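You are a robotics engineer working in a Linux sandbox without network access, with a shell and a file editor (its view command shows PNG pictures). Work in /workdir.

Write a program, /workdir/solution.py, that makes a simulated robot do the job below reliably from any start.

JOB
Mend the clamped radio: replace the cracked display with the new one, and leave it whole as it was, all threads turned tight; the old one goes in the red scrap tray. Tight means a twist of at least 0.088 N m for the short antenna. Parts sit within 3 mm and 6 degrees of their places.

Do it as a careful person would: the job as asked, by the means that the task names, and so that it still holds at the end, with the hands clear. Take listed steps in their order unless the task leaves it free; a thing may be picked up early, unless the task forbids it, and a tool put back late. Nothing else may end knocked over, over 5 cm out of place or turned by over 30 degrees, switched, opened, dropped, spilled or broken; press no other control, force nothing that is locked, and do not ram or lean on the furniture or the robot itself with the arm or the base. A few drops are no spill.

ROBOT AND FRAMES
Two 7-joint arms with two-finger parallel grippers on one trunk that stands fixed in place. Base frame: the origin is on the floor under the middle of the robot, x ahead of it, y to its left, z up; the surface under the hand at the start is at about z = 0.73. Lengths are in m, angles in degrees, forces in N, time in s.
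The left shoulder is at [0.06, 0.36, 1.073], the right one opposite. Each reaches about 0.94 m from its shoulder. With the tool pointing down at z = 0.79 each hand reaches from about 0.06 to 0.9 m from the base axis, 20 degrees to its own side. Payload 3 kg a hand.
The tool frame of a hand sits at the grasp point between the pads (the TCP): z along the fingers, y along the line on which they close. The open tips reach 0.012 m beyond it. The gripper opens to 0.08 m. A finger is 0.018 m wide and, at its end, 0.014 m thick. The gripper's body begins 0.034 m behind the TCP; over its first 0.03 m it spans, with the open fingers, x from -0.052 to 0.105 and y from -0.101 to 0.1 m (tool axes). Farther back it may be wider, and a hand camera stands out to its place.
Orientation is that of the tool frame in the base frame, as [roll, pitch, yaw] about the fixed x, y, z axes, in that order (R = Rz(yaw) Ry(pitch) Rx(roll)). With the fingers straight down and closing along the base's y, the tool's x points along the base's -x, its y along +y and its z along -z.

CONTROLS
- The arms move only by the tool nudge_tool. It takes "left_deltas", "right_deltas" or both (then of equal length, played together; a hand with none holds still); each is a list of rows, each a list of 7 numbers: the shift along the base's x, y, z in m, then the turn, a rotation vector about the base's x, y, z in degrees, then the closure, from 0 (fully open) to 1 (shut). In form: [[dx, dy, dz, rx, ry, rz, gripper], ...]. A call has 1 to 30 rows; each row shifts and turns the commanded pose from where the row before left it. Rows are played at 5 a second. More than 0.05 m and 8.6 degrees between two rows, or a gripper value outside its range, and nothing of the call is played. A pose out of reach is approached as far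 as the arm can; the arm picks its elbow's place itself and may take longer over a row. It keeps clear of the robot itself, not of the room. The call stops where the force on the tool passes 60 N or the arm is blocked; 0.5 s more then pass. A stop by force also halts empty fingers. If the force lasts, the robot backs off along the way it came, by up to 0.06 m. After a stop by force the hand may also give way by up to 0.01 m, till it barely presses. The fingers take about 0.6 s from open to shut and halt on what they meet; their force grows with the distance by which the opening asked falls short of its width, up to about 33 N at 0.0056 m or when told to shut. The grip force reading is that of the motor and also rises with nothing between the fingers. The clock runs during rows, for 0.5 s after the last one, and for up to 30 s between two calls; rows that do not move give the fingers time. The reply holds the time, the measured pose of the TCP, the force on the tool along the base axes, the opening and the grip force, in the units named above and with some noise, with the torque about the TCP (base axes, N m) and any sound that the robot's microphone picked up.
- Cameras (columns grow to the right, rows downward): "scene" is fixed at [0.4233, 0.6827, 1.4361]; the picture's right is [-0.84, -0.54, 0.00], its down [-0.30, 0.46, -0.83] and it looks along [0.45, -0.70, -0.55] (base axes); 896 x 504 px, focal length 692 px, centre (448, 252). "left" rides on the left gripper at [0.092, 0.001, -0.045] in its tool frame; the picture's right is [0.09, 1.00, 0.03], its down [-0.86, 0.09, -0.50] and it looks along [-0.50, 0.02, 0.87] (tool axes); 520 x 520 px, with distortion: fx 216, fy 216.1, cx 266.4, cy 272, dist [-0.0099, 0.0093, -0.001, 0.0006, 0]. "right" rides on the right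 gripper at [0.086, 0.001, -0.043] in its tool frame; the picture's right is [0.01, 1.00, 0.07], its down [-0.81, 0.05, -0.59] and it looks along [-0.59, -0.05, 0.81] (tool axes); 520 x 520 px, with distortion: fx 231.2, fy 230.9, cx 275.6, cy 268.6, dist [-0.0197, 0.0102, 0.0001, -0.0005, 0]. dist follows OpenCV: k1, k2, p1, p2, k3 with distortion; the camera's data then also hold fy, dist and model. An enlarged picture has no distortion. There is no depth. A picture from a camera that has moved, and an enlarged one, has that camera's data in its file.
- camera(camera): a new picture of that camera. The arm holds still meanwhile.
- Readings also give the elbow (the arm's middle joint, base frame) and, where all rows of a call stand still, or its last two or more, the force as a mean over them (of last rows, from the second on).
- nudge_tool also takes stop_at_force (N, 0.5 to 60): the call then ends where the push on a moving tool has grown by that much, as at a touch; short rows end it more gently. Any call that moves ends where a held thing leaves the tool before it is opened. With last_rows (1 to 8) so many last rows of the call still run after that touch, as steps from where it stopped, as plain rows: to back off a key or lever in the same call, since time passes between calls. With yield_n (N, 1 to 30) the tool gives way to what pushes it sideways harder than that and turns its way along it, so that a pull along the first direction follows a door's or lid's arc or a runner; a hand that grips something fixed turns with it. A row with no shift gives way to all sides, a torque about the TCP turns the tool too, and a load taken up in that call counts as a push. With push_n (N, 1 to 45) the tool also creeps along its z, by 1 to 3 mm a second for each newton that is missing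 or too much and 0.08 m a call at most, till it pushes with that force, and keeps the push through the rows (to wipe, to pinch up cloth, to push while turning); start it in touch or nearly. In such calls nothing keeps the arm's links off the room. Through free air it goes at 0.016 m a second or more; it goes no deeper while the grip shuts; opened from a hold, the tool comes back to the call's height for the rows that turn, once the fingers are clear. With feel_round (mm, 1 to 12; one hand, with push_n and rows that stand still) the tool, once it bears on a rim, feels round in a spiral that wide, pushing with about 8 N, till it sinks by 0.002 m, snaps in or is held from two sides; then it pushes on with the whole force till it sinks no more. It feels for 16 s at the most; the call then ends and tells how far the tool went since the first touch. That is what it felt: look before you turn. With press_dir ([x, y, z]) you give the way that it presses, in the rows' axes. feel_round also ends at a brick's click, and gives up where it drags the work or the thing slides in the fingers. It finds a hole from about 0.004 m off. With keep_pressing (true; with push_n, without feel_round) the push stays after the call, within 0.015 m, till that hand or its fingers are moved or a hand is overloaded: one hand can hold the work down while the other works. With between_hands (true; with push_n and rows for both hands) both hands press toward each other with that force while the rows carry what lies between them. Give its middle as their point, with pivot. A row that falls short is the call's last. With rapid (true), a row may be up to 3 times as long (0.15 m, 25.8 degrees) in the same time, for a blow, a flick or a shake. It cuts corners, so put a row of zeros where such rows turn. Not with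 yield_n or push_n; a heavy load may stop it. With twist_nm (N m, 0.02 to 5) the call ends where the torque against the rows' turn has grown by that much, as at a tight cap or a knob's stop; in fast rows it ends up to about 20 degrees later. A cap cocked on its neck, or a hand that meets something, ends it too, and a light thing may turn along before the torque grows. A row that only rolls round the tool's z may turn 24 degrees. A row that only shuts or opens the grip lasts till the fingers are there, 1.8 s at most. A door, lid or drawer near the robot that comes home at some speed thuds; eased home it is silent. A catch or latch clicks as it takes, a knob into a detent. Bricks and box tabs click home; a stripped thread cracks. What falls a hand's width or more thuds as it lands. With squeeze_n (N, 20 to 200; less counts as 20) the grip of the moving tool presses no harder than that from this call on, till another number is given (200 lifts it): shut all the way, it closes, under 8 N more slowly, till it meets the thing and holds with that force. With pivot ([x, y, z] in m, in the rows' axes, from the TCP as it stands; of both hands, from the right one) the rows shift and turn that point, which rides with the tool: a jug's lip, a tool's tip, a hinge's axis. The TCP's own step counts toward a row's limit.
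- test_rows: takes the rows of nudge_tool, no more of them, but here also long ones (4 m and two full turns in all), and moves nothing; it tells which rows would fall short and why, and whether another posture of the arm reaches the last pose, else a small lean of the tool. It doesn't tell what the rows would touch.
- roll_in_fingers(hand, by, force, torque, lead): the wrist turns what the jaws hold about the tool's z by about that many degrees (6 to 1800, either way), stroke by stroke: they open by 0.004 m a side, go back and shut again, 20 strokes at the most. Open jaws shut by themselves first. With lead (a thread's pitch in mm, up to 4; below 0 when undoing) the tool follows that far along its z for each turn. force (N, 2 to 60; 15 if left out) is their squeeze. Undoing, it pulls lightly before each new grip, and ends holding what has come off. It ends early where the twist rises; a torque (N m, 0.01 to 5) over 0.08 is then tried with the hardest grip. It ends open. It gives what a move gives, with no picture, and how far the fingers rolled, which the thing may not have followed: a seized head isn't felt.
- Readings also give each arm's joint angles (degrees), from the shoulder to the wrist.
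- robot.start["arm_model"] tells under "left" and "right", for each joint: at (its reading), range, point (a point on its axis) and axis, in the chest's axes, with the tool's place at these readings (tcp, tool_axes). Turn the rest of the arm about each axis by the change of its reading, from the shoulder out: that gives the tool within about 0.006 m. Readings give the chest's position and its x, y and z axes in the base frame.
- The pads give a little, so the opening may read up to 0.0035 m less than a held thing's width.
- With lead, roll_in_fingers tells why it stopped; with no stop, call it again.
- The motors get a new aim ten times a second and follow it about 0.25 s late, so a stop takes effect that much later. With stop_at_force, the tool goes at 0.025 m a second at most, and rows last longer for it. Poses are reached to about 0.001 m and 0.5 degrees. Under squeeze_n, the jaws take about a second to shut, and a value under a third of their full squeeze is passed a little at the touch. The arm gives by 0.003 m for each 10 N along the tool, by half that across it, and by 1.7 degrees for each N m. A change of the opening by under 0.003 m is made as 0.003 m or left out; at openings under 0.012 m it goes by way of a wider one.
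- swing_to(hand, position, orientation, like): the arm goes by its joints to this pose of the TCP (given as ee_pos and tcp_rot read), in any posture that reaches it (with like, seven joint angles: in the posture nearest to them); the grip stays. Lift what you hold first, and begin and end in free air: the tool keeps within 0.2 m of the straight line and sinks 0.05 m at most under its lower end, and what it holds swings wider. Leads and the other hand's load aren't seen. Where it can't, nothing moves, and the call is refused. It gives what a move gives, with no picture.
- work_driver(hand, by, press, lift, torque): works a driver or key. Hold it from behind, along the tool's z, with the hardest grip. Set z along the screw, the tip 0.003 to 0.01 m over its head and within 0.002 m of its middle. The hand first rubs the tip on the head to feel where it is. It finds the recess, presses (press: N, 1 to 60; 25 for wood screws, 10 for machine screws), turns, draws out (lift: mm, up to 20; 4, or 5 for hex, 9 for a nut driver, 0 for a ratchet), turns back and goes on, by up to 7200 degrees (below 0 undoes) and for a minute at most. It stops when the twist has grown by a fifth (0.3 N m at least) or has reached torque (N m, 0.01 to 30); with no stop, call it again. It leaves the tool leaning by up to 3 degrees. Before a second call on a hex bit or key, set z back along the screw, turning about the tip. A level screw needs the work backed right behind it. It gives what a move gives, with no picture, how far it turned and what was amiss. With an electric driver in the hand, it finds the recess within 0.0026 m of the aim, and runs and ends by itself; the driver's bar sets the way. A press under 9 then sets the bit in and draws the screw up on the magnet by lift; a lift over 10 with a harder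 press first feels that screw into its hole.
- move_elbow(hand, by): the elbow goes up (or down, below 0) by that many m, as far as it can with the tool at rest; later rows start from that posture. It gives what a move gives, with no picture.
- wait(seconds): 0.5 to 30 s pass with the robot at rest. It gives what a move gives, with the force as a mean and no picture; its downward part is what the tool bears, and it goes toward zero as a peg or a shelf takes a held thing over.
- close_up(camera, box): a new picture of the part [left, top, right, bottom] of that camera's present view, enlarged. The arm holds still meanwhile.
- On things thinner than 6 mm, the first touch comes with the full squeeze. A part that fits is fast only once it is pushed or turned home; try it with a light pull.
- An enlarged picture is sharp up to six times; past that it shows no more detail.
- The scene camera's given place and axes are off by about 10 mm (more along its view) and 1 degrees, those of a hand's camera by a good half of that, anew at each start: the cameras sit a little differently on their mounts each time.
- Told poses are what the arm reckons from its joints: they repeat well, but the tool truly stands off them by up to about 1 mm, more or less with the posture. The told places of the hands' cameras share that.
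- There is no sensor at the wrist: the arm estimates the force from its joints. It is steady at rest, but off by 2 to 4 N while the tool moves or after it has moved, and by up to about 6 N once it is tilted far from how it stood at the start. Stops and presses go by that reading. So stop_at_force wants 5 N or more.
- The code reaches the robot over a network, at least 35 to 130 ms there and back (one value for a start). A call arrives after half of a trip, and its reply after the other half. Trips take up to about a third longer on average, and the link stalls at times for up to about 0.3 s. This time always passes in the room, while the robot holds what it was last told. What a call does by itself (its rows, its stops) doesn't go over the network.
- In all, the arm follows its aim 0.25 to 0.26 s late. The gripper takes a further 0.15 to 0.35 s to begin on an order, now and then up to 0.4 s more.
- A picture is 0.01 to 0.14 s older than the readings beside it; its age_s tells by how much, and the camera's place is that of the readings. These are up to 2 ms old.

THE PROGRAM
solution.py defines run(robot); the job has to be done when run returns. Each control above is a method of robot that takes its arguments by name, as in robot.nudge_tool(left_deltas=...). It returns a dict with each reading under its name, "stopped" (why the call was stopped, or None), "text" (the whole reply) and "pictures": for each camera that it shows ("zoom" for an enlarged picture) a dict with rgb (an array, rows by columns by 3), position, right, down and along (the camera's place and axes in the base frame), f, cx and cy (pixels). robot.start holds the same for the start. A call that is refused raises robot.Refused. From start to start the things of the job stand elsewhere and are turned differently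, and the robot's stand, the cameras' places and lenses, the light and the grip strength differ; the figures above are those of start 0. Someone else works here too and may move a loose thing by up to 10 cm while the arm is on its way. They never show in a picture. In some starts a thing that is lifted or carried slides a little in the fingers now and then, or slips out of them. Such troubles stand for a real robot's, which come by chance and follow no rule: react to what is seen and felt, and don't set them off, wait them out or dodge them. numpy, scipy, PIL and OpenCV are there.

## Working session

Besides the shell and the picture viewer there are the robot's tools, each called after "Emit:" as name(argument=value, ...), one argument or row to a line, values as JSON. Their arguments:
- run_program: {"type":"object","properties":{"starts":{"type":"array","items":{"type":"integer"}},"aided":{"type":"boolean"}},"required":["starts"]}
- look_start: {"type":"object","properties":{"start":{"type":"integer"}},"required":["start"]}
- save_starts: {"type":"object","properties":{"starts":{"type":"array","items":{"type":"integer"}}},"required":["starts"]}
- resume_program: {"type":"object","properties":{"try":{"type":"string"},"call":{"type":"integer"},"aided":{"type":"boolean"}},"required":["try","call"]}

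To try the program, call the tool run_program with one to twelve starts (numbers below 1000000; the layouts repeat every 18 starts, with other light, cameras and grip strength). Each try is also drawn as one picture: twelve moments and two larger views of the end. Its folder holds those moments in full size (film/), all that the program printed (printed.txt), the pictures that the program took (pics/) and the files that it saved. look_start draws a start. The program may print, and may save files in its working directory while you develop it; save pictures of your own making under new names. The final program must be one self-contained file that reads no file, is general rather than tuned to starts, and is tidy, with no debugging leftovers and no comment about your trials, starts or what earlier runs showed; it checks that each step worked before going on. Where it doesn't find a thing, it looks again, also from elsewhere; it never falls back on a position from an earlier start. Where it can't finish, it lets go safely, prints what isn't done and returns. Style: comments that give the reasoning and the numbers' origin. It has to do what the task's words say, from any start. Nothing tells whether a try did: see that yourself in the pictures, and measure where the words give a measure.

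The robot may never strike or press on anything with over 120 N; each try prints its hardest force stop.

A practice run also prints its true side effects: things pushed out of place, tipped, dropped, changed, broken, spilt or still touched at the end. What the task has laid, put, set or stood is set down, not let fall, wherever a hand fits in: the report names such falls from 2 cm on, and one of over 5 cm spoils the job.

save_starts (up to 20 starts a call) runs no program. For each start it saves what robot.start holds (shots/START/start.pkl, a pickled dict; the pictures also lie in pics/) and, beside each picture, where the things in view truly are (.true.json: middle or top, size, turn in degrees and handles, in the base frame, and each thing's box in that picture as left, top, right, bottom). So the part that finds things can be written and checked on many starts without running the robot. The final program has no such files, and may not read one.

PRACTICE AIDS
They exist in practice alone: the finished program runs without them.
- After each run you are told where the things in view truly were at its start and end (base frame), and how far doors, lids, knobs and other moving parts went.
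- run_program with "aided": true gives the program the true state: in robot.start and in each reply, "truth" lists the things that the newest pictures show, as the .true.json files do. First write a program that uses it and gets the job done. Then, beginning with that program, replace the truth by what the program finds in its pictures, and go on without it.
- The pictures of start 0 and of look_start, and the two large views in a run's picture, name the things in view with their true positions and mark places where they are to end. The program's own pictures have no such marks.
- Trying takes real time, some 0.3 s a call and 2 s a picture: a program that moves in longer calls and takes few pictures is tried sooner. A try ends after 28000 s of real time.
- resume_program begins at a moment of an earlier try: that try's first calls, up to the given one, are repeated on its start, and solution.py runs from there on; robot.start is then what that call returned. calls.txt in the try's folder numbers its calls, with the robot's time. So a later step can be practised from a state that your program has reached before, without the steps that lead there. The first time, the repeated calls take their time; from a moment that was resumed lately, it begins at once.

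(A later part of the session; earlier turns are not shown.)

```bash
cd /workdir; ls shots/6 shots/6/pics shots/7/pics; python3 -c "
import json,pickle
for s in range(18):
    d=pickle.load(open(f'shots/{s}/start.pkl','rb'))
    print('==',s, d.get('left_ee_pos'), d.get('right_ee_pos'), {k:v['position'] for k,v in d['pictures'].items()}.get('scene'))
    try: t=json.load(open(f'shots/{s}/pics/000_scene.true.json'))
    except Exception as e: print(e); continue
    for x in t['things']: print('   ',{k:v for k,v in x.items() if k!='box'})
d=pickle.load(open(f'shots/0/start.pkl','rb'))
for k,v in d.items():
    if k!='pictures': print(k,v)
"
```

```text
shots/6:
pics
start.pkl

shots/6/pics:
000_left.json
000_left.png
000_right.json
000_right.png
000_scene.json
000_scene.png

shots/7/pics:
000_left.json
000_left.png
000_right.json
000_right.png
000_scene.json
000_scene.png
== 0 [0.4451, 0.263, 1.1232] [0.5059, -0.2358, 1.0891] [0.4233 0.6827 1.4361]
    {'name': 'new display', 'centre': [0.9, -0.13, 0.75], 'size': [0.043, 0.011, 0.041], 'yaw': 23.0, 'tilt': 0, 'foot_top_z': [0.73, 0.77]}
    {'name': 'radio housing', 'centre': [0.699, 0.078, 0.825], 'size': [0.062, 0.04, 0.122], 'yaw': -87.0, 'tilt': 0, 'foot_top_z': [0.764, 0.887]}
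    {'name': 'channel knob', 'centre': [0.706, 0.076, 0.897], 'size': [0.015, 0.015, 0.02], 'yaw': -87.0, 'tilt': 0, 'foot_top_z': [0.887, 0.908]}
    {'name': 'volume knob', 'centre': [0.707, 0.057, 0.896], 'size': [0.019, 0.019, 0.017], 'yaw': -87.0, 'tilt': 0, 'foot_top_z': [0.887, 0.905]}
    {'name': 'short antenna', 'centre': [0.705, 0.099, 0.93], 'size': [0.017, 0.017, 0.088], 'yaw': -87.0, 'tilt': 0, 'foot_top_z': [0.887, 0.974]}
    {'name': 'cracked display', 'centre': [0.692, 0.077, 0.856], 'size': [0.043, 0.011, 0.041], 'yaw': -87.0, 'tilt': 0, 'foot_top_z': [0.836, 0.877]}
    {'name': 'red scrap tray', 'top': [0.671, -0.069, 0.734], 'size': [0.09, 0.085], 'yaw': -139.0}
    {'name': 'brush cap', 'centre': [0.578, 0.395, 0.749], 'size': [0.026, 0.026, 0.04], 'yaw': 93.0, 'tilt': 0, 'foot_top_z': [0.73, 0.769]}
    {'name': 'scrap tray', 'centre': [0.671, -0.069, 0.741], 'size': [0.098, 0.093, 0.022], 'yaw': -139.0, 'tilt': 0, 'foot_top_z': [0.73, 0.752]}
    {'name': 'display holder', 'centre': [0.78, -0.185, 0.738], 'size': [0.032, 0.061, 0.016], 'yaw': 35.0, 'tilt': 180, 'foot_top_z': [0.73, 0.746]}
    {'name': 'tube cap', 'centre': [0.563, 0.467, 0.74], 'size': [0.029, 0.029, 0.02], 'yaw': 137.0, 'tilt': 0, 'foot_top_z': [0.73, 0.75]}
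    {'name': 'battery pocket', 'centre': [0.602, -0.517, 0.755], 'size': [0.067, 0.023, 0.034], 'yaw': -122.0, 'tilt': 0, 'foot_top_z': [0.738, 0.772]}
== 1 [0.5277, 0.2606, 1.1767] [0.5717, -0.1402, 1.1028] [ 0.524  -0.5807  1.4735]
    {'name': 'new display', 'centre': [0.761, 0.014, 0.743], 'size': [0.044, 0.011, 0.041], 'yaw': 4.0, 'tilt': 0, 'foot_top_z': [0.722, 0.763]}
    {'name': 'radio housing', 'centre': [0.71, 0.104, 0.818], 'size': [0.062, 0.04, 0.122], 'yaw': -82.0, 'tilt': 0, 'foot_top_z': [0.757, 0.878]}
    {'name': 'channel knob', 'centre': [0.717, 0.103, 0.889], 'size': [0.015, 0.015, 0.02], 'yaw': -82.0, 'tilt': 0, 'foot_top_z': [0.879, 0.899]}
    {'name': 'volume knob', 'centre': [0.72, 0.084, 0.888], 'size': [0.019, 0.019, 0.017], 'yaw': -82.0, 'tilt': 0, 'foot_top_z': [0.879, 0.896]}
    {'name': 'short antenna', 'centre': [0.714, 0.125, 0.922], 'size': [0.017, 0.017, 0.087], 'yaw': -82.0, 'tilt': 0, 'foot_top_z': [0.878, 0.965]}
    {'name': 'cracked display', 'centre': [0.703, 0.103, 0.848], 'size': [0.044, 0.011, 0.041], 'yaw': -82.0, 'tilt': 0, 'foot_top_z': [0.828, 0.868]}
    {'name': 'red scrap tray', 'top': [0.536, 0.047, 0.726], 'size': [0.093, 0.086], 'yaw': -78.0}
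    {'name': 'scrap tray', 'centre': [0.536, 0.047, 0.734], 'size': [0.102, 0.094, 0.023], 'yaw': -78.0, 'tilt': 0, 'foot_top_z': [0.722, 0.745]}
== 2 [0.4811, 0.3066, 1.1613] [0.5616, -0.2104, 1.1091] [ 0.4576 -0.1199  1.742 ]
    {'name': 'new display', 'centre': [0.654, 0.005, 0.733], 'size': [0.042, 0.01, 0.037], 'yaw': -175.0, 'tilt': 0, 'foot_top_z': [0.715, 0.752]}
    {'name': 'radio housing', 'centre': [0.627, 0.117, 0.802], 'size': [0.059, 0.038, 0.111], 'yaw': -90.0, 'tilt': 0, 'foot_top_z': [0.746, 0.857]}
    {'name': 'channel knob', 'centre': [0.634, 0.115, 0.867], 'size': [0.014, 0.014, 0.018], 'yaw': -90.0, 'tilt': 0, 'foot_top_z': [0.858, 0.876]}
    {'name': 'volume knob', 'centre': [0.634, 0.097, 0.865], 'size': [0.018, 0.018, 0.016], 'yaw': -90.0, 'tilt': 0, 'foot_top_z': [0.858, 0.873]}
    {'name': 'short antenna', 'centre': [0.634, 0.137, 0.897], 'size': [0.016, 0.016, 0.079], 'yaw': -90.0, 'tilt': 0, 'foot_top_z': [0.857, 0.937]}
    {'name': 'cracked display', 'centre': [0.62, 0.117, 0.829], 'size': [0.042, 0.01, 0.037], 'yaw': -90.0, 'tilt': 0, 'foot_top_z': [0.811, 0.848]}
    {'name': 'red scrap tray', 'top': [0.529, -0.051, 0.719], 'size': [0.087, 0.078], 'yaw': 100.0}
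    {'name': 'scrap tray', 'centre': [0.529, -0.051, 0.726], 'size': [0.094, 0.085, 0.022], 'yaw': 100.0, 'tilt': 0, 'foot_top_z': [0.715, 0.737]}
    {'name': 'display holder', 'centre': [0.735, -0.104, 0.722], 'size': [0.031, 0.058, 0.015], 'yaw': 48.0, 'tilt': 0, 'foot_top_z': [0.715, 0.73]}
    {'name': 'brush cap', 'centre': [0.556, 0.435, 0.736], 'size': [0.026, 0.026, 0.041], 'yaw': 85.0, 'tilt': 0, 'foot_top_z': [0.715, 0.756]}
== 3 [0.5757, 0.3599, 1.187] [0.5754, -0.193, 1.1894] [0.1981 0.6775 1.3891]
    {'name': 'new display', 'centre': [0.681, 0.127, 0.746], 'size': [0.042, 0.011, 0.04], 'yaw': 142.0, 'tilt': 0, 'foot_top_z': [0.726, 0.766]}
    {'name': 'radio housing', 'centre': [0.618, 0.053, 0.82], 'size': [0.06, 0.039, 0.121], 'yaw': -92.0, 'tilt': 0, 'foot_top_z': [0.76, 0.881]}
    {'name': 'channel knob', 'centre': [0.625, 0.05, 0.891], 'size': [0.014, 0.014, 0.02], 'yaw': -92.0, 'tilt': 0, 'foot_top_z': [0.881, 0.902]}
    {'name': 'volume knob', 'centre': [0.624, 0.032, 0.89], 'size': [0.018, 0.018, 0.017], 'yaw': -92.0, 'tilt': 0, 'foot_top_z': [0.881, 0.899]}
    {'name': 'short antenna', 'centre': [0.626, 0.073, 0.924], 'size': [0.016, 0.016, 0.087], 'yaw': -92.0, 'tilt': 0, 'foot_top_z': [0.881, 0.968]}
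    {'name': 'cracked display', 'centre': [0.611, 0.053, 0.851], 'size': [0.042, 0.011, 0.04], 'yaw': -92.0, 'tilt': 0, 'foot_top_z': [0.83, 0.871]}
    {'name': 'red scrap tray', 'top': [0.503, -0.098, 0.729], 'size': [0.094, 0.076], 'yaw': 93.0}
    {'name': 'brush cap', 'centre': [0.573, 0.377, 0.744], 'size': [0.026, 0.026, 0.037], 'yaw': 66.0, 'tilt': 0, 'foot_top_z': [0.726, 0.763]}
    {'name': 'swab tube', 'centre': [0.629, 0.46, 0.758], 'size': [0.027, 0.027, 0.065], 'yaw': -44.0, 'tilt': 0, 'foot_top_z': [0.726, 0.791]}
    {'name': 'dusting brush', 'centre': [0.573, 0.497, 0.763], 'size': [0.027, 0.027, 0.075], 'yaw': -110.0, 'tilt': 0, 'foot_top_z': [0.726, 0.801]}
== 4 [0.4959, 0.2241, 1.1429] [0.4865, -0.2805, 1.0988] [ 0.2987 -0.0317  1.7905]
    {'name': 'new display', 'centre': [0.506, -0.213, 0.749], 'size': [0.042, 0.01, 0.042], 'yaw': 76.0, 'tilt': 0, 'foot_top_z': [0.728, 0.77]}
    {'name': 'radio housing', 'centre': [0.558, 0.008, 0.827], 'size': [0.059, 0.038, 0.127], 'yaw': -92.0, 'tilt': 0, 'foot_top_z': [0.764, 0.89]}
    {'name': 'channel knob', 'centre': [0.565, 0.006, 0.901], 'size': [0.014, 0.014, 0.021], 'yaw': -92.0, 'tilt': 0, 'foot_top_z': [0.891, 0.912]}
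    {'name': 'volume knob', 'centre': [0.564, -0.013, 0.9], 'size': [0.018, 0.018, 0.018], 'yaw': -92.0, 'tilt': 0, 'foot_top_z': [0.891, 0.909]}
    {'name': 'short antenna', 'centre': [0.566, 0.028, 0.935], 'size': [0.016, 0.016, 0.091], 'yaw': -92.0, 'tilt': 0, 'foot_top_z': [0.89, 0.981]}
    {'name': 'cracked display', 'centre': [0.551, 0.008, 0.859], 'size': [0.042, 0.01, 0.042], 'yaw': -92.0, 'tilt': 0, 'foot_top_z': [0.838, 0.88]}
    {'name': 'red scrap tray', 'top': [0.652, -0.075, 0.731], 'size': [0.088, 0.083], 'yaw': 82.0}
    {'name': 'swab tube', 'centre': [0.594, 0.315, 0.76], 'size': [0.029, 0.029, 0.065], 'yaw': -78.0, 'tilt': 0, 'foot_top_z': [0.728, 0.793]}
    {'name': 'display holder', 'centre': [0.707, -0.217, 0.736], 'size': [0.031, 0.058, 0.017], 'yaw': 43.0, 'tilt': 0, 'foot_top_z': [0.728, 0.745]}
    {'name': 'tube cap', 'centre': [0.425, 0.361, 0.737], 'size': [0.032, 0.032, 0.019], 'yaw': 115.0, 'tilt': 0, 'foot_top_z': [0.728, 0.747]}
    {'name': 'air blower', 'centre': [0.663, 0.361, 0.777], 'size': [0.044, 0.044, 0.097], 'yaw': -145.0, 'tilt': 0, 'foot_top_z': [0.728, 0.825]}
    {'name': 'brush cap', 'centre': [0.497, 0.416, 0.746], 'size': [0.028, 0.028, 0.037], 'yaw': 85.0, 'tilt': 0, 'foot_top_z': [0.728, 0.765]}
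== 5 [0.5447, 0.2287, 1.1088] [0.5062, -0.2108, 1.1514] [0.5198 0.634  1.4504]
    {'name': 'new display', 'centre': [0.728, -0.049, 0.742], 'size': [0.043, 0.011, 0.037], 'yaw': -177.0, 'tilt': 0, 'foot_top_z': [0.724, 0.761]}
    {'name': 'radio housing', 'centre': [0.712, 0.068, 0.811], 'size': [0.062, 0.04, 0.112], 'yaw': -105.0, 'tilt': 0, 'foot_top_z': [0.755, 0.867]}
    {'name': 'channel knob', 'centre': [0.718, 0.064, 0.877], 'size': [0.015, 0.015, 0.019], 'yaw': -105.0, 'tilt': 0, 'foot_top_z': [0.868, 0.886]}
    {'name': 'volume knob', 'centre': [0.713, 0.045, 0.876], 'size': [0.019, 0.019, 0.016], 'yaw': -105.0, 'tilt': 0, 'foot_top_z': [0.868, 0.883]}
    {'name': 'short antenna', 'centre': [0.724, 0.086, 0.907], 'size': [0.017, 0.017, 0.08], 'yaw': -105.0, 'tilt': 0, 'foot_top_z': [0.867, 0.947]}
    {'name': 'cracked display', 'centre': [0.705, 0.07, 0.839], 'size': [0.043, 0.011, 0.037], 'yaw': -105.0, 'tilt': 0, 'foot_top_z': [0.821, 0.858]}
    {'name': 'red scrap tray', 'top': [0.812, -0.031, 0.728], 'size': [0.089, 0.086], 'yaw': -81.0}
== 6 [0.5978, 0.3608, 1.1123] [0.5805, -0.278, 1.0947] [ 0.1673 -0.5397  1.4775]
[Errno 2] No such file or directory: 'shots/6/pics/000_scene.true.json'
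== 7 [0.5765, 0.2745, 1.1399] [0.6215, -0.1546, 1.1259] [0.0868 0.5763 1.3984]
[Errno 2] No such file or directory: 'shots/7/pics/000_scene.true.json'
== 8 [0.4606, 0.2511, 1.0706] [0.5143, -0.1949, 1.0764] [0.3514 0.689  1.4302]
    {'name': 'new display', 'centre': [0.824, -0.046, 0.71], 'size': [0.042, 0.01, 0.037], 'yaw': -46.0, 'tilt': 0, 'foot_top_z': [0.692, 0.729]}
    {'name': 'radio housing', 'centre': [0.603, 0.111, 0.78], 'size': [0.059, 0.038, 0.112], 'yaw': -86.0, 'tilt': 0, 'foot_top_z': [0.724, 0.836]}
    {'name': 'channel knob', 'centre': [0.61, 0.109, 0.846], 'size': [0.014, 0.014, 0.019], 'yaw': -86.0, 'tilt': 0, 'foot_top_z': [0.836, 0.855]}
    {'name': 'volume knob', 'centre': [0.612, 0.091, 0.844], 'size': [0.018, 0.018, 0.016], 'yaw': -86.0, 'tilt': 0, 'foot_top_z': [0.836, 0.852]}
    {'name': 'short antenna', 'centre': [0.609, 0.131, 0.876], 'size': [0.016, 0.016, 0.081], 'yaw': -86.0, 'tilt': 0, 'foot_top_z': [0.836, 0.916]}
    {'name': 'cracked display', 'centre': [0.596, 0.11, 0.808], 'size': [0.042, 0.01, 0.037], 'yaw': -86.0, 'tilt': 0, 'foot_top_z': [0.789, 0.827]}
    {'name': 'red scrap tray', 'top': [0.507, -0.059, 0.696], 'size': [0.089, 0.078], 'yaw': -117.0}
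    {'name': 'scrap tray', 'centre': [0.507, -0.059, 0.703], 'size': [0.096, 0.085, 0.022], 'yaw': -117.0, 'tilt': 0, 'foot_top_z': [0.692, 0.714]}
    {'name': 'swab tube', 'centre': [0.545, 0.444, 0.725], 'size': [0.026, 0.026, 0.066], 'yaw': -86.0, 'tilt': 0, 'foot_top_z': [0.692, 0.758]}
    {'name': 'battery pocket', 'centre': [0.609, -0.425, 0.75], 'size': [0.067, 0.023, 0.034], 'yaw': -120.0, 'tilt': 0, 'foot_top_z': [0.733, 0.767]}
    {'name': 'brush cap', 'centre': [0.483, 0.47, 0.711], 'size': [0.026, 0.026, 0.038], 'yaw': 144.0, 'tilt': 0, 'foot_top_z': [0.692, 0.729]}
    {'name': 'tube cap', 'centre': [0.37, 0.44, 0.701], 'size': [0.029, 0.029, 0.019], 'yaw': 75.0, 'tilt': 0, 'foot_top_z': [0.692, 0.711]}
    {'name': 'dusting brush', 'centre': [0.589, 0.502, 0.73], 'size': [0.027, 0.027, 0.076], 'yaw': -74.0, 'tilt': 0, 'foot_top_z': [0.692, 0.768]}
== 9 [0.5224, 0.2, 1.0849] [0.528, -0.2036, 1.1341] [ 0.602  -0.4339  1.5833]
    {'name': 'new display', 'centre': [0.744, -0.114, 0.755], 'size': [0.042, 0.011, 0.037], 'yaw': 58.0, 'tilt': 0, 'foot_top_z': [0.736, 0.773]}
    {'name': 'radio housing', 'centre': [0.691, 0.044, 0.823], 'size': [0.06, 0.039, 0.111], 'yaw': -80.0, 'tilt': 0, 'foot_top_z': [0.768, 0.879]}
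    {'name': 'channel knob', 'centre': [0.698, 0.043, 0.889], 'size': [0.014, 0.014, 0.019], 'yaw': -80.0, 'tilt': 0, 'foot_top_z': [0.88, 0.898]}
    {'name': 'volume knob', 'centre': [0.702, 0.025, 0.888], 'size': [0.018, 0.018, 0.016], 'yaw': -80.0, 'tilt': 0, 'foot_top_z': [0.88, 0.895]}
    {'name': 'short antenna', 'centre': [0.694, 0.065, 0.919], 'size': [0.016, 0.016, 0.08], 'yaw': -80.0, 'tilt': 0, 'foot_top_z': [0.879, 0.959]}
    {'name': 'cracked display', 'centre': [0.684, 0.042, 0.851], 'size': [0.042, 0.011, 0.037], 'yaw': -80.0, 'tilt': 0, 'foot_top_z': [0.833, 0.87]}
    {'name': 'red scrap tray', 'top': [0.817, 0.011, 0.741], 'size': [0.095, 0.084], 'yaw': -119.0}
    {'name': 'swab tube', 'centre': [0.662, 0.372, 0.774], 'size': [0.029, 0.029, 0.075], 'yaw': -131.0, 'tilt': 0, 'foot_top_z': [0.736, 0.811]}
    {'name': 'brush cap', 'centre': [0.501, 0.407, 0.758], 'size': [0.028, 0.028, 0.042], 'yaw': 46.0, 'tilt': 0, 'foot_top_z': [0.736, 0.779]}
    {'name': 'tube cap', 'centre': [0.408, 0.392, 0.747], 'size': [0.032, 0.032, 0.021], 'yaw': 101.0, 'tilt': 0, 'foot_top_z': [0.736, 0.758]}
    {'name': 'dusting brush', 'centre': [0.534, 0.475, 0.779], 'size': [0.029, 0.029, 0.086], 'yaw': -114.0, 'tilt': 0, 'foot_top_z': [0.736, 0.822]}
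    {'name': 'air blower', 'centre': [0.756, 0.353, 0.792], 'size': [0.044, 0.044, 0.112], 'yaw': -76.0, 'tilt': 0, 'foot_top_z': [0.736, 0.848]}
    {'name': 'bottle cap', 'centre': [0.413, 0.465, 0.75], 'size': [0.028, 0.028, 0.027], 'yaw': 61.0, 'tilt': 0, 'foot_top_z': [0.736, 0.763]}
== 10 [0.5473, 0.3418, 1.0424] [0.4951, -0.1551, 1.0695] [ 0.4349 -0.0863  1.6652]
    {'name': 'new display', 'centre': [0.69, 0.045, 0.712], 'size': [0.042, 0.011, 0.038], 'yaw': 107.0, 'tilt': 0, 'foot_top_z': [0.693, 0.731]}
    {'name': 'radio housing', 'centre': [0.614, 0.153, 0.782], 'size': [0.06, 0.039, 0.113], 'yaw': -79.0, 'tilt': 0, 'foot_top_z': [0.725, 0.838]}
    {'name': 'channel knob', 'centre': [0.62, 0.152, 0.848], 'size': [0.014, 0.014, 0.019], 'yaw': -79.0, 'tilt': 0, 'foot_top_z': [0.839, 0.858]}
    {'name': 'volume knob', 'centre': [0.624, 0.134, 0.847], 'size': [0.018, 0.018, 0.016], 'yaw': -79.0, 'tilt': 0, 'foot_top_z': [0.839, 0.855]}
    {'name': 'short antenna', 'centre': [0.616, 0.174, 0.879], 'size': [0.016, 0.016, 0.081], 'yaw': -79.0, 'tilt': 0, 'foot_top_z': [0.838, 0.919]}
    {'name': 'cracked display', 'centre': [0.606, 0.151, 0.81], 'size': [0.042, 0.011, 0.038], 'yaw': -79.0, 'tilt': 0, 'foot_top_z': [0.791, 0.829]}
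    {'name': 'red scrap tray', 'top': [0.62, -0.059, 0.697], 'size': [0.096, 0.087], 'yaw': -76.0}
    {'name': 'swab tube', 'centre': [0.521, 0.463, 0.728], 'size': [0.027, 0.027, 0.07], 'yaw': -107.0, 'tilt': 0, 'foot_top_z': [0.693, 0.763]}
    {'name': 'air blower', 'centre': [0.624, 0.497, 0.746], 'size': [0.042, 0.042, 0.105], 'yaw': -65.0, 'tilt': 0, 'foot_top_z': [0.693, 0.798]}
    {'name': 'brush cap', 'centre': [0.444, 0.478, 0.713], 'size': [0.027, 0.027, 0.04], 'yaw': 99.0, 'tilt': 0, 'foot_top_z': [0.693, 0.733]}
    {'name': 'dusting brush', 'centre': [0.532, 0.592, 0.734], 'size': [0.028, 0.028, 0.081], 'yaw': -69.0, 'tilt': 0, 'foot_top_z': [0.693, 0.774]}
    {'name': 'antenna holder', 'centre': [0.744, 0.443, 0.704], 'size': [0.046, 0.046, 0.023], 'yaw': 110.0, 'tilt': 180, 'foot_top_z': [0.693, 0.716]}
    {'name': 'scrap tray', 'centre': [0.62, -0.059, 0.704], 'size': [0.104, 0.096, 0.022], 'yaw': -76.0, 'tilt': 0, 'foot_top_z': [0.693, 0.715]}
    {'name': 'cleaner bottle', 'centre': [0.604, 0.625, 0.738], 'size': [0.033, 0.033, 0.089], 'yaw': -124.0, 'tilt': 0, 'foot_top_z': [0.693, 0.782]}
    {'name': 'tube cap', 'centre': [0.346, 0.509, 0.703], 'size': [0.03, 0.03, 0.02], 'yaw': 155.0, 'tilt': 0, 'foot_top_z': [0.693, 0.713]}
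    {'name': 'bottle cap', 'centre': [0.422, 0.59, 0.706], 'size': [0.026, 0.026, 0.025], 'yaw': 48.0, 'tilt': 0, 'foot_top_z': [0.693, 0.718]}
== 11 [0.5693, 0.2857, 1.1439] [0.4887, -0.2152, 1.0683] [ 0.3251 -0.0069  1.6791]
    {'name': 'new display', 'centre': [0.573, -0.166, 0.71], 'size': [0.042, 0.011, 0.042], 'yaw': -69.0, 'tilt': 0, 'foot_top_z': [0.689, 0.731]}
    {'name': 'radio housing', 'centre': [0.581, 0.017, 0.787], 'size': [0.06, 0.039, 0.125], 'yaw': -84.0, 'tilt': 0, 'foot_top_z': [0.725, 0.849]}
    {'name': 'channel knob', 'centre': [0.588, 0.015, 0.86], 'size': [0.014, 0.014, 0.021], 'yaw': -84.0, 'tilt': 0, 'foot_top_z': [0.85, 0.871]}
    {'name': 'volume knob', 'centre': [0.59, -0.003, 0.859], 'size': [0.018, 0.018, 0.018], 'yaw': -84.0, 'tilt': 0, 'foot_top_z': [0.85, 0.868]}
    {'name': 'short antenna', 'centre': [0.586, 0.037, 0.894], 'size': [0.016, 0.016, 0.09], 'yaw': -84.0, 'tilt': 0, 'foot_top_z': [0.849, 0.939]}
    {'name': 'cracked display', 'centre': [0.574, 0.016, 0.818], 'size': [0.042, 0.011, 0.042], 'yaw': -84.0, 'tilt': 0, 'foot_top_z': [0.797, 0.839]}
    {'name': 'red scrap tray', 'top': [0.698, -0.069, 0.693], 'size': [0.09, 0.076], 'yaw': -176.0}
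    {'name': 'swab tube', 'centre': [0.54, 0.326, 0.724], 'size': [0.029, 0.029, 0.07], 'yaw': -111.0, 'tilt': 0, 'foot_top_z': [0.689, 0.759]}
    {'name': 'air blower', 'centre': [0.608, 0.435, 0.742], 'size': [0.045, 0.045, 0.105], 'yaw': -36.0, 'tilt': 0, 'foot_top_z': [0.689, 0.794]}
    {'name': 'display holder', 'centre': [0.728, -0.196, 0.697], 'size': [0.031, 0.059, 0.017], 'yaw': 12.0, 'tilt': 0, 'foot_top_z': [0.689, 0.706]}
    {'name': 'dusting brush', 'centre': [0.499, 0.433, 0.729], 'size': [0.03, 0.03, 0.081], 'yaw': -34.0, 'tilt': 0, 'foot_top_z': [0.689, 0.77]}
== 12 [0.5652, 0.3569, 1.1328] [0.4814, -0.1933, 1.0545] [ 0.5544 -0.5596  1.4701]
    {'name': 'new display', 'centre': [0.615, 0.037, 0.705], 'size': [0.044, 0.011, 0.039], 'yaw': 120.0, 'tilt': 0, 'foot_top_z': [0.685, 0.724]}
    {'name': 'radio housing', 'centre': [0.751, 0.077, 0.776], 'size': [0.062, 0.04, 0.116], 'yaw': -79.0, 'tilt': 0, 'foot_top_z': [0.718, 0.834]}
    {'name': 'channel knob', 'centre': [0.759, 0.077, 0.844], 'size': [0.015, 0.015, 0.019], 'yaw': -79.0, 'tilt': 0, 'foot_top_z': [0.834, 0.853]}
    {'name': 'volume knob', 'centre': [0.762, 0.057, 0.842], 'size': [0.019, 0.019, 0.016], 'yaw': -79.0, 'tilt': 0, 'foot_top_z': [0.834, 0.851]}
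    {'name': 'short antenna', 'centre': [0.754, 0.099, 0.875], 'size': [0.017, 0.017, 0.083], 'yaw': -79.0, 'tilt': 0, 'foot_top_z': [0.834, 0.916]}
    {'name': 'cracked display', 'centre': [0.744, 0.076, 0.805], 'size': [0.044, 0.011, 0.039], 'yaw': -79.0, 'tilt': 0, 'foot_top_z': [0.786, 0.824]}
    {'name': 'red scrap tray', 'top': [0.679, -0.081, 0.69], 'size': [0.092, 0.078], 'yaw': 81.0}
    {'name': 'scrap tray', 'centre': [0.679, -0.081, 0.697], 'size': [0.1, 0.086, 0.023], 'yaw': 81.0, 'tilt': 0, 'foot_top_z': [0.685, 0.709]}
    {'name': 'swab tube', 'centre': [0.688, 0.38, 0.721], 'size': [0.029, 0.029, 0.072], 'yaw': -43.0, 'tilt': 0, 'foot_top_z': [0.685, 0.758]}
    {'name': 'tube cap', 'centre': [0.54, 0.354, 0.696], 'size': [0.032, 0.032, 0.021], 'yaw': 91.0, 'tilt': 0, 'foot_top_z': [0.685, 0.706]}
    {'name': 'brush cap', 'centre': [0.643, 0.458, 0.706], 'size': [0.028, 0.028, 0.041], 'yaw': 47.0, 'tilt': 0, 'foot_top_z': [0.685, 0.726]}
    {'name': 'bottle cap', 'centre': [0.521, 0.447, 0.698], 'size': [0.028, 0.028, 0.026], 'yaw': 88.0, 'tilt': 0, 'foot_top_z': [0.685, 0.711]}
    {'name': 'dusting brush', 'centre': [0.696, 0.488, 0.727], 'size': [0.029, 0.029, 0.083], 'yaw': -64.0, 'tilt': 0, 'foot_top_z': [0.685, 0.769]}
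== 13 [0.6482, 0.2382, 1.1184] [0.6002, -0.1712, 1.036] [0.291  0.5663 1.4349]
[Errno 2] No such file or directory: 'shots/13/pics/000_scene.true.json'
== 14 [0.4082, 0.349, 1.0897] [0.5625, -0.1132, 1.1374] [0.3812 0.8561 1.4511]
    {'name': 'new display', 'centre': [0.518, 0.131, 0.745], 'size': [0.042, 0.011, 0.038], 'yaw': 100.0, 'tilt': 0, 'foot_top_z': [0.726, 0.764]}
    {'name': 'radio housing', 'centre': [0.683, 0.189, 0.816], 'size': [0.06, 0.039, 0.115], 'yaw': -81.0, 'tilt': 0, 'foot_top_z': [0.758, 0.874]}
    {'name': 'channel knob', 'centre': [0.689, 0.189, 0.884], 'size': [0.014, 0.014, 0.019], 'yaw': -81.0, 'tilt': 0, 'foot_top_z': [0.874, 0.893]}
    {'name': 'volume knob', 'centre': [0.692, 0.17, 0.882], 'size': [0.018, 0.018, 0.016], 'yaw': -81.0, 'tilt': 0, 'foot_top_z': [0.874, 0.891]}
    {'name': 'short antenna', 'centre': [0.686, 0.21, 0.915], 'size': [0.016, 0.016, 0.083], 'yaw': -81.0, 'tilt': 0, 'foot_top_z': [0.874, 0.956]}
    {'name': 'cracked display', 'centre': [0.675, 0.188, 0.845], 'size': [0.042, 0.011, 0.038], 'yaw': -81.0, 'tilt': 0, 'foot_top_z': [0.826, 0.864]}
    {'name': 'red scrap tray', 'top': [0.593, -0.013, 0.73], 'size': [0.093, 0.084], 'yaw': -64.0}
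    {'name': 'tube cap', 'centre': [0.436, 0.543, 0.736], 'size': [0.03, 0.03, 0.02], 'yaw': 133.0, 'tilt': 0, 'foot_top_z': [0.726, 0.746]}
    {'name': 'swab tube', 'centre': [0.605, 0.489, 0.76], 'size': [0.027, 0.027, 0.069], 'yaw': -65.0, 'tilt': 0, 'foot_top_z': [0.726, 0.794]}
    {'name': 'scrap tray', 'centre': [0.593, -0.013, 0.737], 'size': [0.102, 0.092, 0.022], 'yaw': -64.0, 'tilt': 0, 'foot_top_z': [0.726, 0.748]}
    {'name': 'brush cap', 'centre': [0.567, 0.581, 0.745], 'size': [0.026, 0.026, 0.039], 'yaw': 137.0, 'tilt': 0, 'foot_top_z': [0.726, 0.765]}
    {'name': 'bottle cap', 'centre': [0.436, 0.628, 0.738], 'size': [0.026, 0.026, 0.025], 'yaw': 101.0, 'tilt': 0, 'foot_top_z': [0.726, 0.75]}
== 15 [0.6328, 0.2161, 1.1855] [0.541, -0.3315, 1.12] [ 0.0908 -0.5506  1.3477]
    {'name': 'new display', 'centre': [0.695, 0.033, 0.749], 'size': [0.041, 0.01, 0.039], 'yaw': 153.0, 'tilt': 0, 'foot_top_z': [0.73, 0.769]}
    {'name': 'radio housing', 'centre': [0.648, -0.088, 0.822], 'size': [0.059, 0.038, 0.117], 'yaw': -103.0, 'tilt': 0, 'foot_top_z': [0.763, 0.88]}
    {'name': 'channel knob', 'centre': [0.654, -0.091, 0.891], 'size': [0.014, 0.014, 0.02], 'yaw': -103.0, 'tilt': 0, 'foot_top_z': [0.881, 0.901]}
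    {'name': 'volume knob', 'centre': [0.65, -0.109, 0.889], 'size': [0.018, 0.018, 0.017], 'yaw': -103.0, 'tilt': 0, 'foot_top_z': [0.881, 0.898]}
    {'name': 'short antenna', 'centre': [0.659, -0.07, 0.923], 'size': [0.016, 0.016, 0.084], 'yaw': -103.0, 'tilt': 0, 'foot_top_z': [0.88, 0.965]}
    {'name': 'cracked display', 'centre': [0.642, -0.086, 0.851], 'size': [0.041, 0.01, 0.039], 'yaw': -103.0, 'tilt': 0, 'foot_top_z': [0.832, 0.871]}
    {'name': 'red scrap tray', 'top': [0.556, -0.252, 0.734], 'size': [0.092, 0.084], 'yaw': 92.0}
    {'name': 'scrap tray', 'centre': [0.556, -0.252, 0.741], 'size': [0.1, 0.092, 0.021], 'yaw': 92.0, 'tilt': 0, 'foot_top_z': [0.73, 0.751]}
    {'name': 'display holder', 'centre': [0.741, -0.33, 0.738], 'size': [0.031, 0.058, 0.016], 'yaw': -37.0, 'tilt': 180, 'foot_top_z': [0.73, 0.746]}
    {'name': 'brush cap', 'centre': [0.673, 0.227, 0.748], 'size': [0.029, 0.029, 0.036], 'yaw': 118.0, 'tilt': 0, 'foot_top_z': [0.73, 0.766]}
    {'name': 'dusting brush', 'centre': [0.716, 0.308, 0.767], 'size': [0.03, 0.03, 0.074], 'yaw': -136.0, 'tilt': 0, 'foot_top_z': [0.73, 0.804]}
== 16 [0.5155, 0.2455, 1.0983] [0.6507, -0.1567, 1.1208] [0.4344 0.0522 1.7175]
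    {'name': 'new display', 'centre': [0.746, -0.036, 0.726], 'size': [0.042, 0.011, 0.041], 'yaw': -175.0, 'tilt': 0, 'foot_top_z': [0.706, 0.747]}
    {'name': 'radio housing', 'centre': [0.633, 0.082, 0.802], 'size': [0.06, 0.039, 0.123], 'yaw': -82.0, 'tilt': 0, 'foot_top_z': [0.741, 0.863]}
    {'name': 'channel knob', 'centre': [0.64, 0.081, 0.874], 'size': [0.014, 0.014, 0.02], 'yaw': -82.0, 'tilt': 0, 'foot_top_z': [0.864, 0.884]}
    {'name': 'volume knob', 'centre': [0.643, 0.063, 0.873], 'size': [0.018, 0.018, 0.017], 'yaw': -82.0, 'tilt': 0, 'foot_top_z': [0.864, 0.881]}
    {'name': 'short antenna', 'centre': [0.637, 0.103, 0.907], 'size': [0.016, 0.016, 0.088], 'yaw': -82.0, 'tilt': 0, 'foot_top_z': [0.863, 0.951]}
    {'name': 'cracked display', 'centre': [0.626, 0.081, 0.833], 'size': [0.042, 0.011, 0.041], 'yaw': -82.0, 'tilt': 0, 'foot_top_z': [0.812, 0.853]}
    {'name': 'red scrap tray', 'top': [0.611, -0.077, 0.71], 'size': [0.097, 0.076], 'yaw': -143.0}
    {'name': 'swab tube', 'centre': [0.61, 0.424, 0.741], 'size': [0.027, 0.027, 0.07], 'yaw': -122.0, 'tilt': 0, 'foot_top_z': [0.706, 0.776]}
    {'name': 'brush cap', 'centre': [0.536, 0.436, 0.726], 'size': [0.026, 0.026, 0.04], 'yaw': 137.0, 'tilt': 0, 'foot_top_z': [0.706, 0.746]}
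    {'name': 'scrap tray', 'centre': [0.611, -0.077, 0.717], 'size': [0.106, 0.083, 0.023], 'yaw': -143.0, 'tilt': 0, 'foot_top_z': [0.706, 0.729]}
    {'name': 'display holder', 'centre': [0.804, -0.11, 0.714], 'size': [0.031, 0.059, 0.016], 'yaw': 43.0, 'tilt': 0, 'foot_top_z': [0.706, 0.722]}
== 17 [0.5982, 0.215, 1.158] [0.5578, -0.2277, 1.0678] [0.3272 0.5417 1.4695]
    {'name': 'new display', 'centre': [0.784, -0.168, 0.713], 'size': [0.043, 0.011, 0.041], 'yaw': 126.0, 'tilt': 0, 'foot_top_z': [0.693, 0.734]}
    {'name': 'radio housing', 'centre': [0.652, -0.011, 0.789], 'size': [0.062, 0.04, 0.122], 'yaw': -94.0, 'tilt': 0, 'foot_top_z': [0.727, 0.85]}
    {'name': 'channel knob', 'centre': [0.658, -0.013, 0.861], 'size': [0.015, 0.015, 0.02], 'yaw': -94.0, 'tilt': 0, 'foot_top_z': [0.85, 0.871]}
    {'name': 'volume knob', 'centre': [0.657, -0.032, 0.859], 'size': [0.019, 0.019, 0.017], 'yaw': -94.0, 'tilt': 0, 'foot_top_z': [0.85, 0.868]}
    {'name': 'short antenna', 'centre': [0.66, 0.009, 0.894], 'size': [0.017, 0.017, 0.088], 'yaw': -94.0, 'tilt': 0, 'foot_top_z': [0.85, 0.938]}
    {'name': 'cracked display', 'centre': [0.644, -0.01, 0.819], 'size': [0.043, 0.011, 0.041], 'yaw': -94.0, 'tilt': 0, 'foot_top_z': [0.799, 0.84]}
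    {'name': 'red scrap tray', 'top': [0.535, -0.182, 0.697], 'size': [0.093, 0.084], 'yaw': -107.0}
    {'name': 'scrap tray', 'centre': [0.535, -0.182, 0.705], 'size': [0.101, 0.092, 0.024], 'yaw': -107.0, 'tilt': 0, 'foot_top_z': [0.693, 0.716]}
    {'name': 'display holder', 'centre': [0.755, -0.251, 0.701], 'size': [0.032, 0.061, 0.016], 'yaw': 175.0, 'tilt': 180, 'foot_top_z': [0.693, 0.709]}
stopped None
text time_s: 0.0
left_ee_pos: [0.4451, 0.263, 1.1232]
left_tcp_rot: [180.0, 0.0, -180.0]
left_wrist_force: [-0.1, 0.2, -0.2]
left_moment: [-0.02, 0.01, 0.0]
left_finger_gap: 0.0801
left_grasp_force: 0.1
left_joint angles: [5.5, -28.9, 7.5, 139.5, 3.8, 69.3, 10.7]
left_elbow: [-0.022, 0.3571, 1.389]
right_ee_pos: [0.5059, -0.2358, 1.0891]
right_tcp_rot: [-180.0, -0.1, 180.0]
right_wrist_force: [0.0, -0.1, 0.0]
right_moment: [0.01, 0.0, -0.02]
right_finger_gap: 0.0801
right_grasp_force: 0.2
right_joint angles: [6.2, -15.5, 8.8, 132.7, 2.7, 62.7, 13.5]
right_elbow: [0.053, -0.348, 1.3991]
chest position: [0.0001, 0.0001, 1.073]
chest axes: [[1.0, 0.0, 0.0], [0.0, 1.0, 0.0], [0.0, 0.0, 1.0]]
time_s 0.0
left_ee_pos [0.4451, 0.263, 1.1232]
left_tcp_rot [180.0, 0.0, -180.0]
left_wrist_force [-0.1, 0.2, -0.2]
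left_moment [-0.02, 0.01, 0.0]
left_finger_gap 0.0801
left_grasp_force 0.1
left_joint angles [5.5, -28.9, 7.5, 139.5, 3.8, 69.3, 10.7]
left_elbow [-0.022, 0.3571, 1.389]
right_ee_pos [0.5059, -0.2358, 1.0891]
right_tcp_rot [-180.0, -0.1, 180.0]
right_wrist_force [0.0, -0.1, 0.0]
right_moment [0.01, 0.0, -0.02]
right_finger_gap 0.0801
right_grasp_force 0.2
right_joint angles [6.2, -15.5, 8.8, 132.7, 2.7, 62.7, 13.5]
right_elbow [0.053, -0.348, 1.3991]
chest position [0.0001, 0.0001, 1.073]
chest axes [[1.0, 0.0, 0.0], [0.0, 1.0, 0.0], [0.0, 0.0, 1.0]]
arm_model {'left': {'at': [5.54, -28.89, 7.45, 139.47, 3.84, 69.29, 10.7], 'range': [[-164.0, 164.0], [-99.0, 99.0], [-164.0, 164.0], [6.0, 174.0], [-164.0, 164.0], [-33.0, 179.0], [-209.0, 119.0]], 'point': [[0.06, 0.36, 0.0], [0.06, 0.36, 0.0], [-0.0919, 0.3747, 0.2767], [-0.0217, 0.3572, 0.3162], [0.3588, 0.2796, 0.2572], [0.3588, 0.2796, 0.2572], [0.4452, 0.2632, 0.1502]], 'axis': [[0.0, 0.0, -1.0], [0.0966, 0.9953, 0.0], [0.4808, -0.0467, -0.8756], [0.2088, 0.976, 0.0627], [-0.9189, 0.1739, 0.3541], [0.1859, 0.9826, 0.0], [0.0005, -0.0001, 1.0]], 'slides': [False, False, False, False, False, False, False], 'tcp': [0.4451, 0.2632, 0.0502], 'tool_axes': [[-1.0, 0.0002, 0.0005], [0.0002, 1.0, 0.0001], [-0.0005, 0.0001, -1.0]]}, 'right': {'at': [6.22, -15.49, 8.77, 132.71, 2.66, 62.7, 13.48], 'range': [[-164.0, 164.0], [-99.0, 99.0], [-164.0, 164.0], [6.0, 174.0], [-164.0, 164.0], [-33.0, 179.0], [-209.0, 119.0]], 'point': [[0.06, -0.36, 0.0], [0.06, -0.36, 0.0], [-0.0239, -0.3691, 0.3045], [0.0529, -0.3481, 0.3263], [0.4205, -0.2562, 0.223], [0.4205, -0.2562, 0.223], [0.5059, -0.2357, 0.1158]], 'axis': [[0.0, 0.0, 1.0], [-0.1083, 0.9941, 0.0], [-0.2655, -0.0289, 0.9637], [-0.2531, 0.9666, -0.0407], [0.8637, 0.2068, -0.4597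], [-0.2326, 0.9726, 0.0005], [-0.0013, 0.0002, -1.0]], 'slides': [False, False, False, False, False, False, False], 'tcp': [0.5058, -0.2357, 0.0158], 'tool_axes': [[-1.0, 0.0006, 0.0013], [0.0006, 1.0, 0.0002], [-0.0013, 0.0002, -1.0]]}}
```

View /workdir/shots/0/pics/000_scene.png

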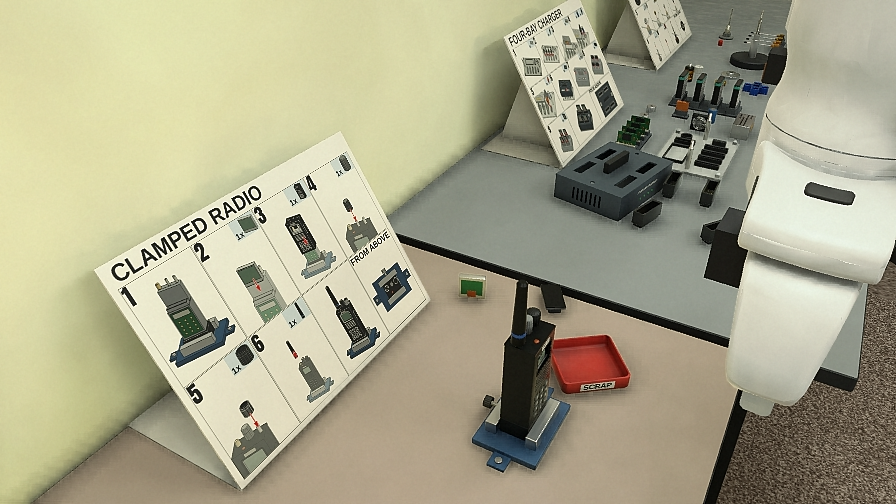

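```bash
cd /workdir; cat > solution.py <<'EOF'
import numpy as np
def run(robot):
    for box in ([90,130,440,490],[110,240,250,380],[200,190,330,330],[270,150,400,290],[170,330,310,480],[250,280,400,420],[450,260,650,480],[450,265,500,310],[490,270,580,370],[520,270,590,325]):
        r=robot.close_up(camera='scene',box=box)
        print(r.keys(), {k:(v if k!='rgb' else v.shape) for k,v in r['pictures']['zoom'].items()})
    print(r['text'])
    print(robot.start.get('truth'))
EOF
python3 -c "
from PIL import Image
W,H=597,336
for n,ss in enumerate([range(0,9),range(9,18)]):
    m=Image.new('RGB',(W*3,H*3))
    for i,s in enumerate(ss):
        m.paste(Image.open(f'shots/{s}/pics/000_scene.png').resize((W,H)),(i%3*W,i//3*H))
    m.save(f'pics/m{n}.png')
"
```

```text
(no output)
```

Emit:
run_program(
  starts=[0],
  aided=true,
)

```text
start 0: the program ran to its end; ended at 1 s after 10 calls; force stops 0; side effects: none; picture: runs/002_start0/film.png
truly, at the start (base frame, m): new display middle [0.9, -0.13, 0.75], turned 23.0 degrees; radio housing middle [0.699, 0.078, 0.825], turned -87.0 degrees; channel knob middle [0.706, 0.076, 0.897], turned -87.0 degrees; volume knob middle [0.707, 0.057, 0.896], turned -87.0 degrees; short antenna middle [0.705, 0.099, 0.93], turned -87.0 degrees; cracked display middle [0.692, 0.077, 0.856], turned -87.0 degrees; red scrap tray top [0.671, -0.069, 0.734], turned -139.0 degrees; brush cap middle [0.578, 0.395, 0.749], turned 93.0 degrees; scrap tray middle [0.671, -0.069, 0.741], turned -139.0 degrees; display holder middle [0.78, -0.185, 0.738], turned 35.0 degrees; tube cap middle [0.563, 0.467, 0.74], turned 137.0 degrees; battery pocket middle [0.602, -0.517, 0.755], turned -122.0 degrees
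truly, at the end (base frame, m): new display middle [0.9, -0.13, 0.75], turned 23.0 degrees; radio housing middle [0.699, 0.078, 0.825], turned -87.0 degrees; channel knob middle [0.706, 0.076, 0.897], turned -87.0 degrees; volume knob middle [0.707, 0.057, 0.896], turned -87.0 degrees; short antenna middle [0.705, 0.099, 0.93], turned -87.0 degrees; cracked display middle [0.692, 0.077, 0.856], turned -87.0 degrees; red scrap tray top [0.671, -0.069, 0.734], turned -139.0 degrees; brush cap middle [0.578, 0.395, 0.749], turned 93.0 degrees; scrap tray middle [0.671, -0.069, 0.741], turned -139.0 degrees; display holder middle [0.78, -0.185, 0.738], turned 35.0 degrees; tube cap middle [0.563, 0.467, 0.74], turned 137.0 degrees; battery pocket middle [0.602, -0.517, 0.755], turned -122.0 degrees
 145.6, 'cy': -145.6, 'age_s': 0.046, 'rgb': (504, 896, 3)}
dict_keys(['stopped', 'text', '5.04 times; it has an f, cx and cy of its own', 'truth', 'pictures']) {'position': array([0.4233, 0.6827, 1.4361]), 'right': array([-0.8418, -0.5398,  0.    ]), 'down': array([-0.2975,  0.464 , -0.8344]), 'along': array([ 0.4504, -0.7024, -0.5512]), 'f': 3489.5, 'cx': 9.5, 'cy': -90.7, 'age_s': 0.029, 'rgb': (504, 896, 3)}
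dict_keys(['stopped', 'text', '9.16 times; it has an f, cx and cy of its own', 'truth', 'pictures']) {'position': array([0.4233, 0.6827, 1.4361]), 'right': array([-0.8418, -0.5398,  0.    ]), 'down': array([-0.2975,  0.464 , -0.8344]), 'along': array([ 0.4504, -0.7024, -0.5512]), 'f': 6344.6, 'cx': -532.5, 'cy': -164.9, 'age_s': 0.023, 'rgb': (504, 896, 3)}
9.16 times; it has an f, cx and cy of its own
[{'name': 'new display', 'centre': [0.9, -0.13, 0.75], 'size': [0.043, 0.011, 0.041], 'yaw': 23.0, 'tilt': 0, 'foot_top_z': [0.73, 0.77]}, {'name': 'radio housing', 'centre': [0.699, 0.078, 0.825], 'size': [0.062, 0.04, 0.122], 'yaw': -87.0, 'tilt': 0, 'foot_top_z': [0.764, 0.887]}, {'name': 'channel knob', 'centre': [0.706, 0.076, 0.897], 'size': [0.015, 0.015, 0.02], 'yaw': -87.0, 'tilt': 0, 'foot_top_z': [0.887, 0.908]}, {'name': 'volume knob', 'centre': [0.707, 0.057, 0.896], 'size': [0.019, 0.019, 0.017], 'yaw': -87.0, 'tilt': 0, 'foot_top_z': [0.887, 0.905]}, {'name': 'short antenna', 'centre': [0.705, 0.099, 0.93], 'size': [0.017, 0.017, 0.088], 'yaw': -87.0, 'tilt': 0, 'foot_top_z': [0.887, 0.974]}, {'name': 'cracked display', 'centre': [0.692, 0.077, 0.856], 'size': [0.043, 0.011, 0.041], 'yaw': -87.0, 'tilt': 0, 'foot_top_z': [0.836, 0.877]}, {'name': 'red scrap tray', 'top': [0.671, -0.069, 0.734], 'size': [0.09, 0.085], 'yaw': -139.0}, {'name': 'brush cap', 'centre': [0.578, 0.395, 0.749], 'size': [0.026, 0.026, 0.04], 'yaw': 93.0, 'tilt': 0, 'foot_top_z': [0.73, 0.769]}, {'name': 'scrap tray', 'centre': [0.671, -0.069, 0.741], 'size': [0.098, 0.093, 0.022], 'yaw': -139.0, 'tilt': 0, 'foot_top_z': [0.73, 0.752]}, {'name': 'display holder', 'centre': [0.78, -0.185, 0.738], 'size': [0.032, 0.061, 0.016], 'yaw': 35.0, 'tilt': 180, 'foot_top_z': [0.73, 0.746]}, {'name':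 'tube cap', 'centre': [0.563, 0.467, 0.74], 'size': [0.029, 0.029, 0.02], 'yaw': 137.0, 'tilt': 0, 'foot_top_z': [0.73, 0.75]}, {'name': 'battery pocket', 'centre': [0.602, -0.517, 0.755], 'size': [0.067, 0.023, 0.034], 'yaw': -122.0, 'tilt': 0, 'foot_top_z': [0.738, 0.772]}]
```

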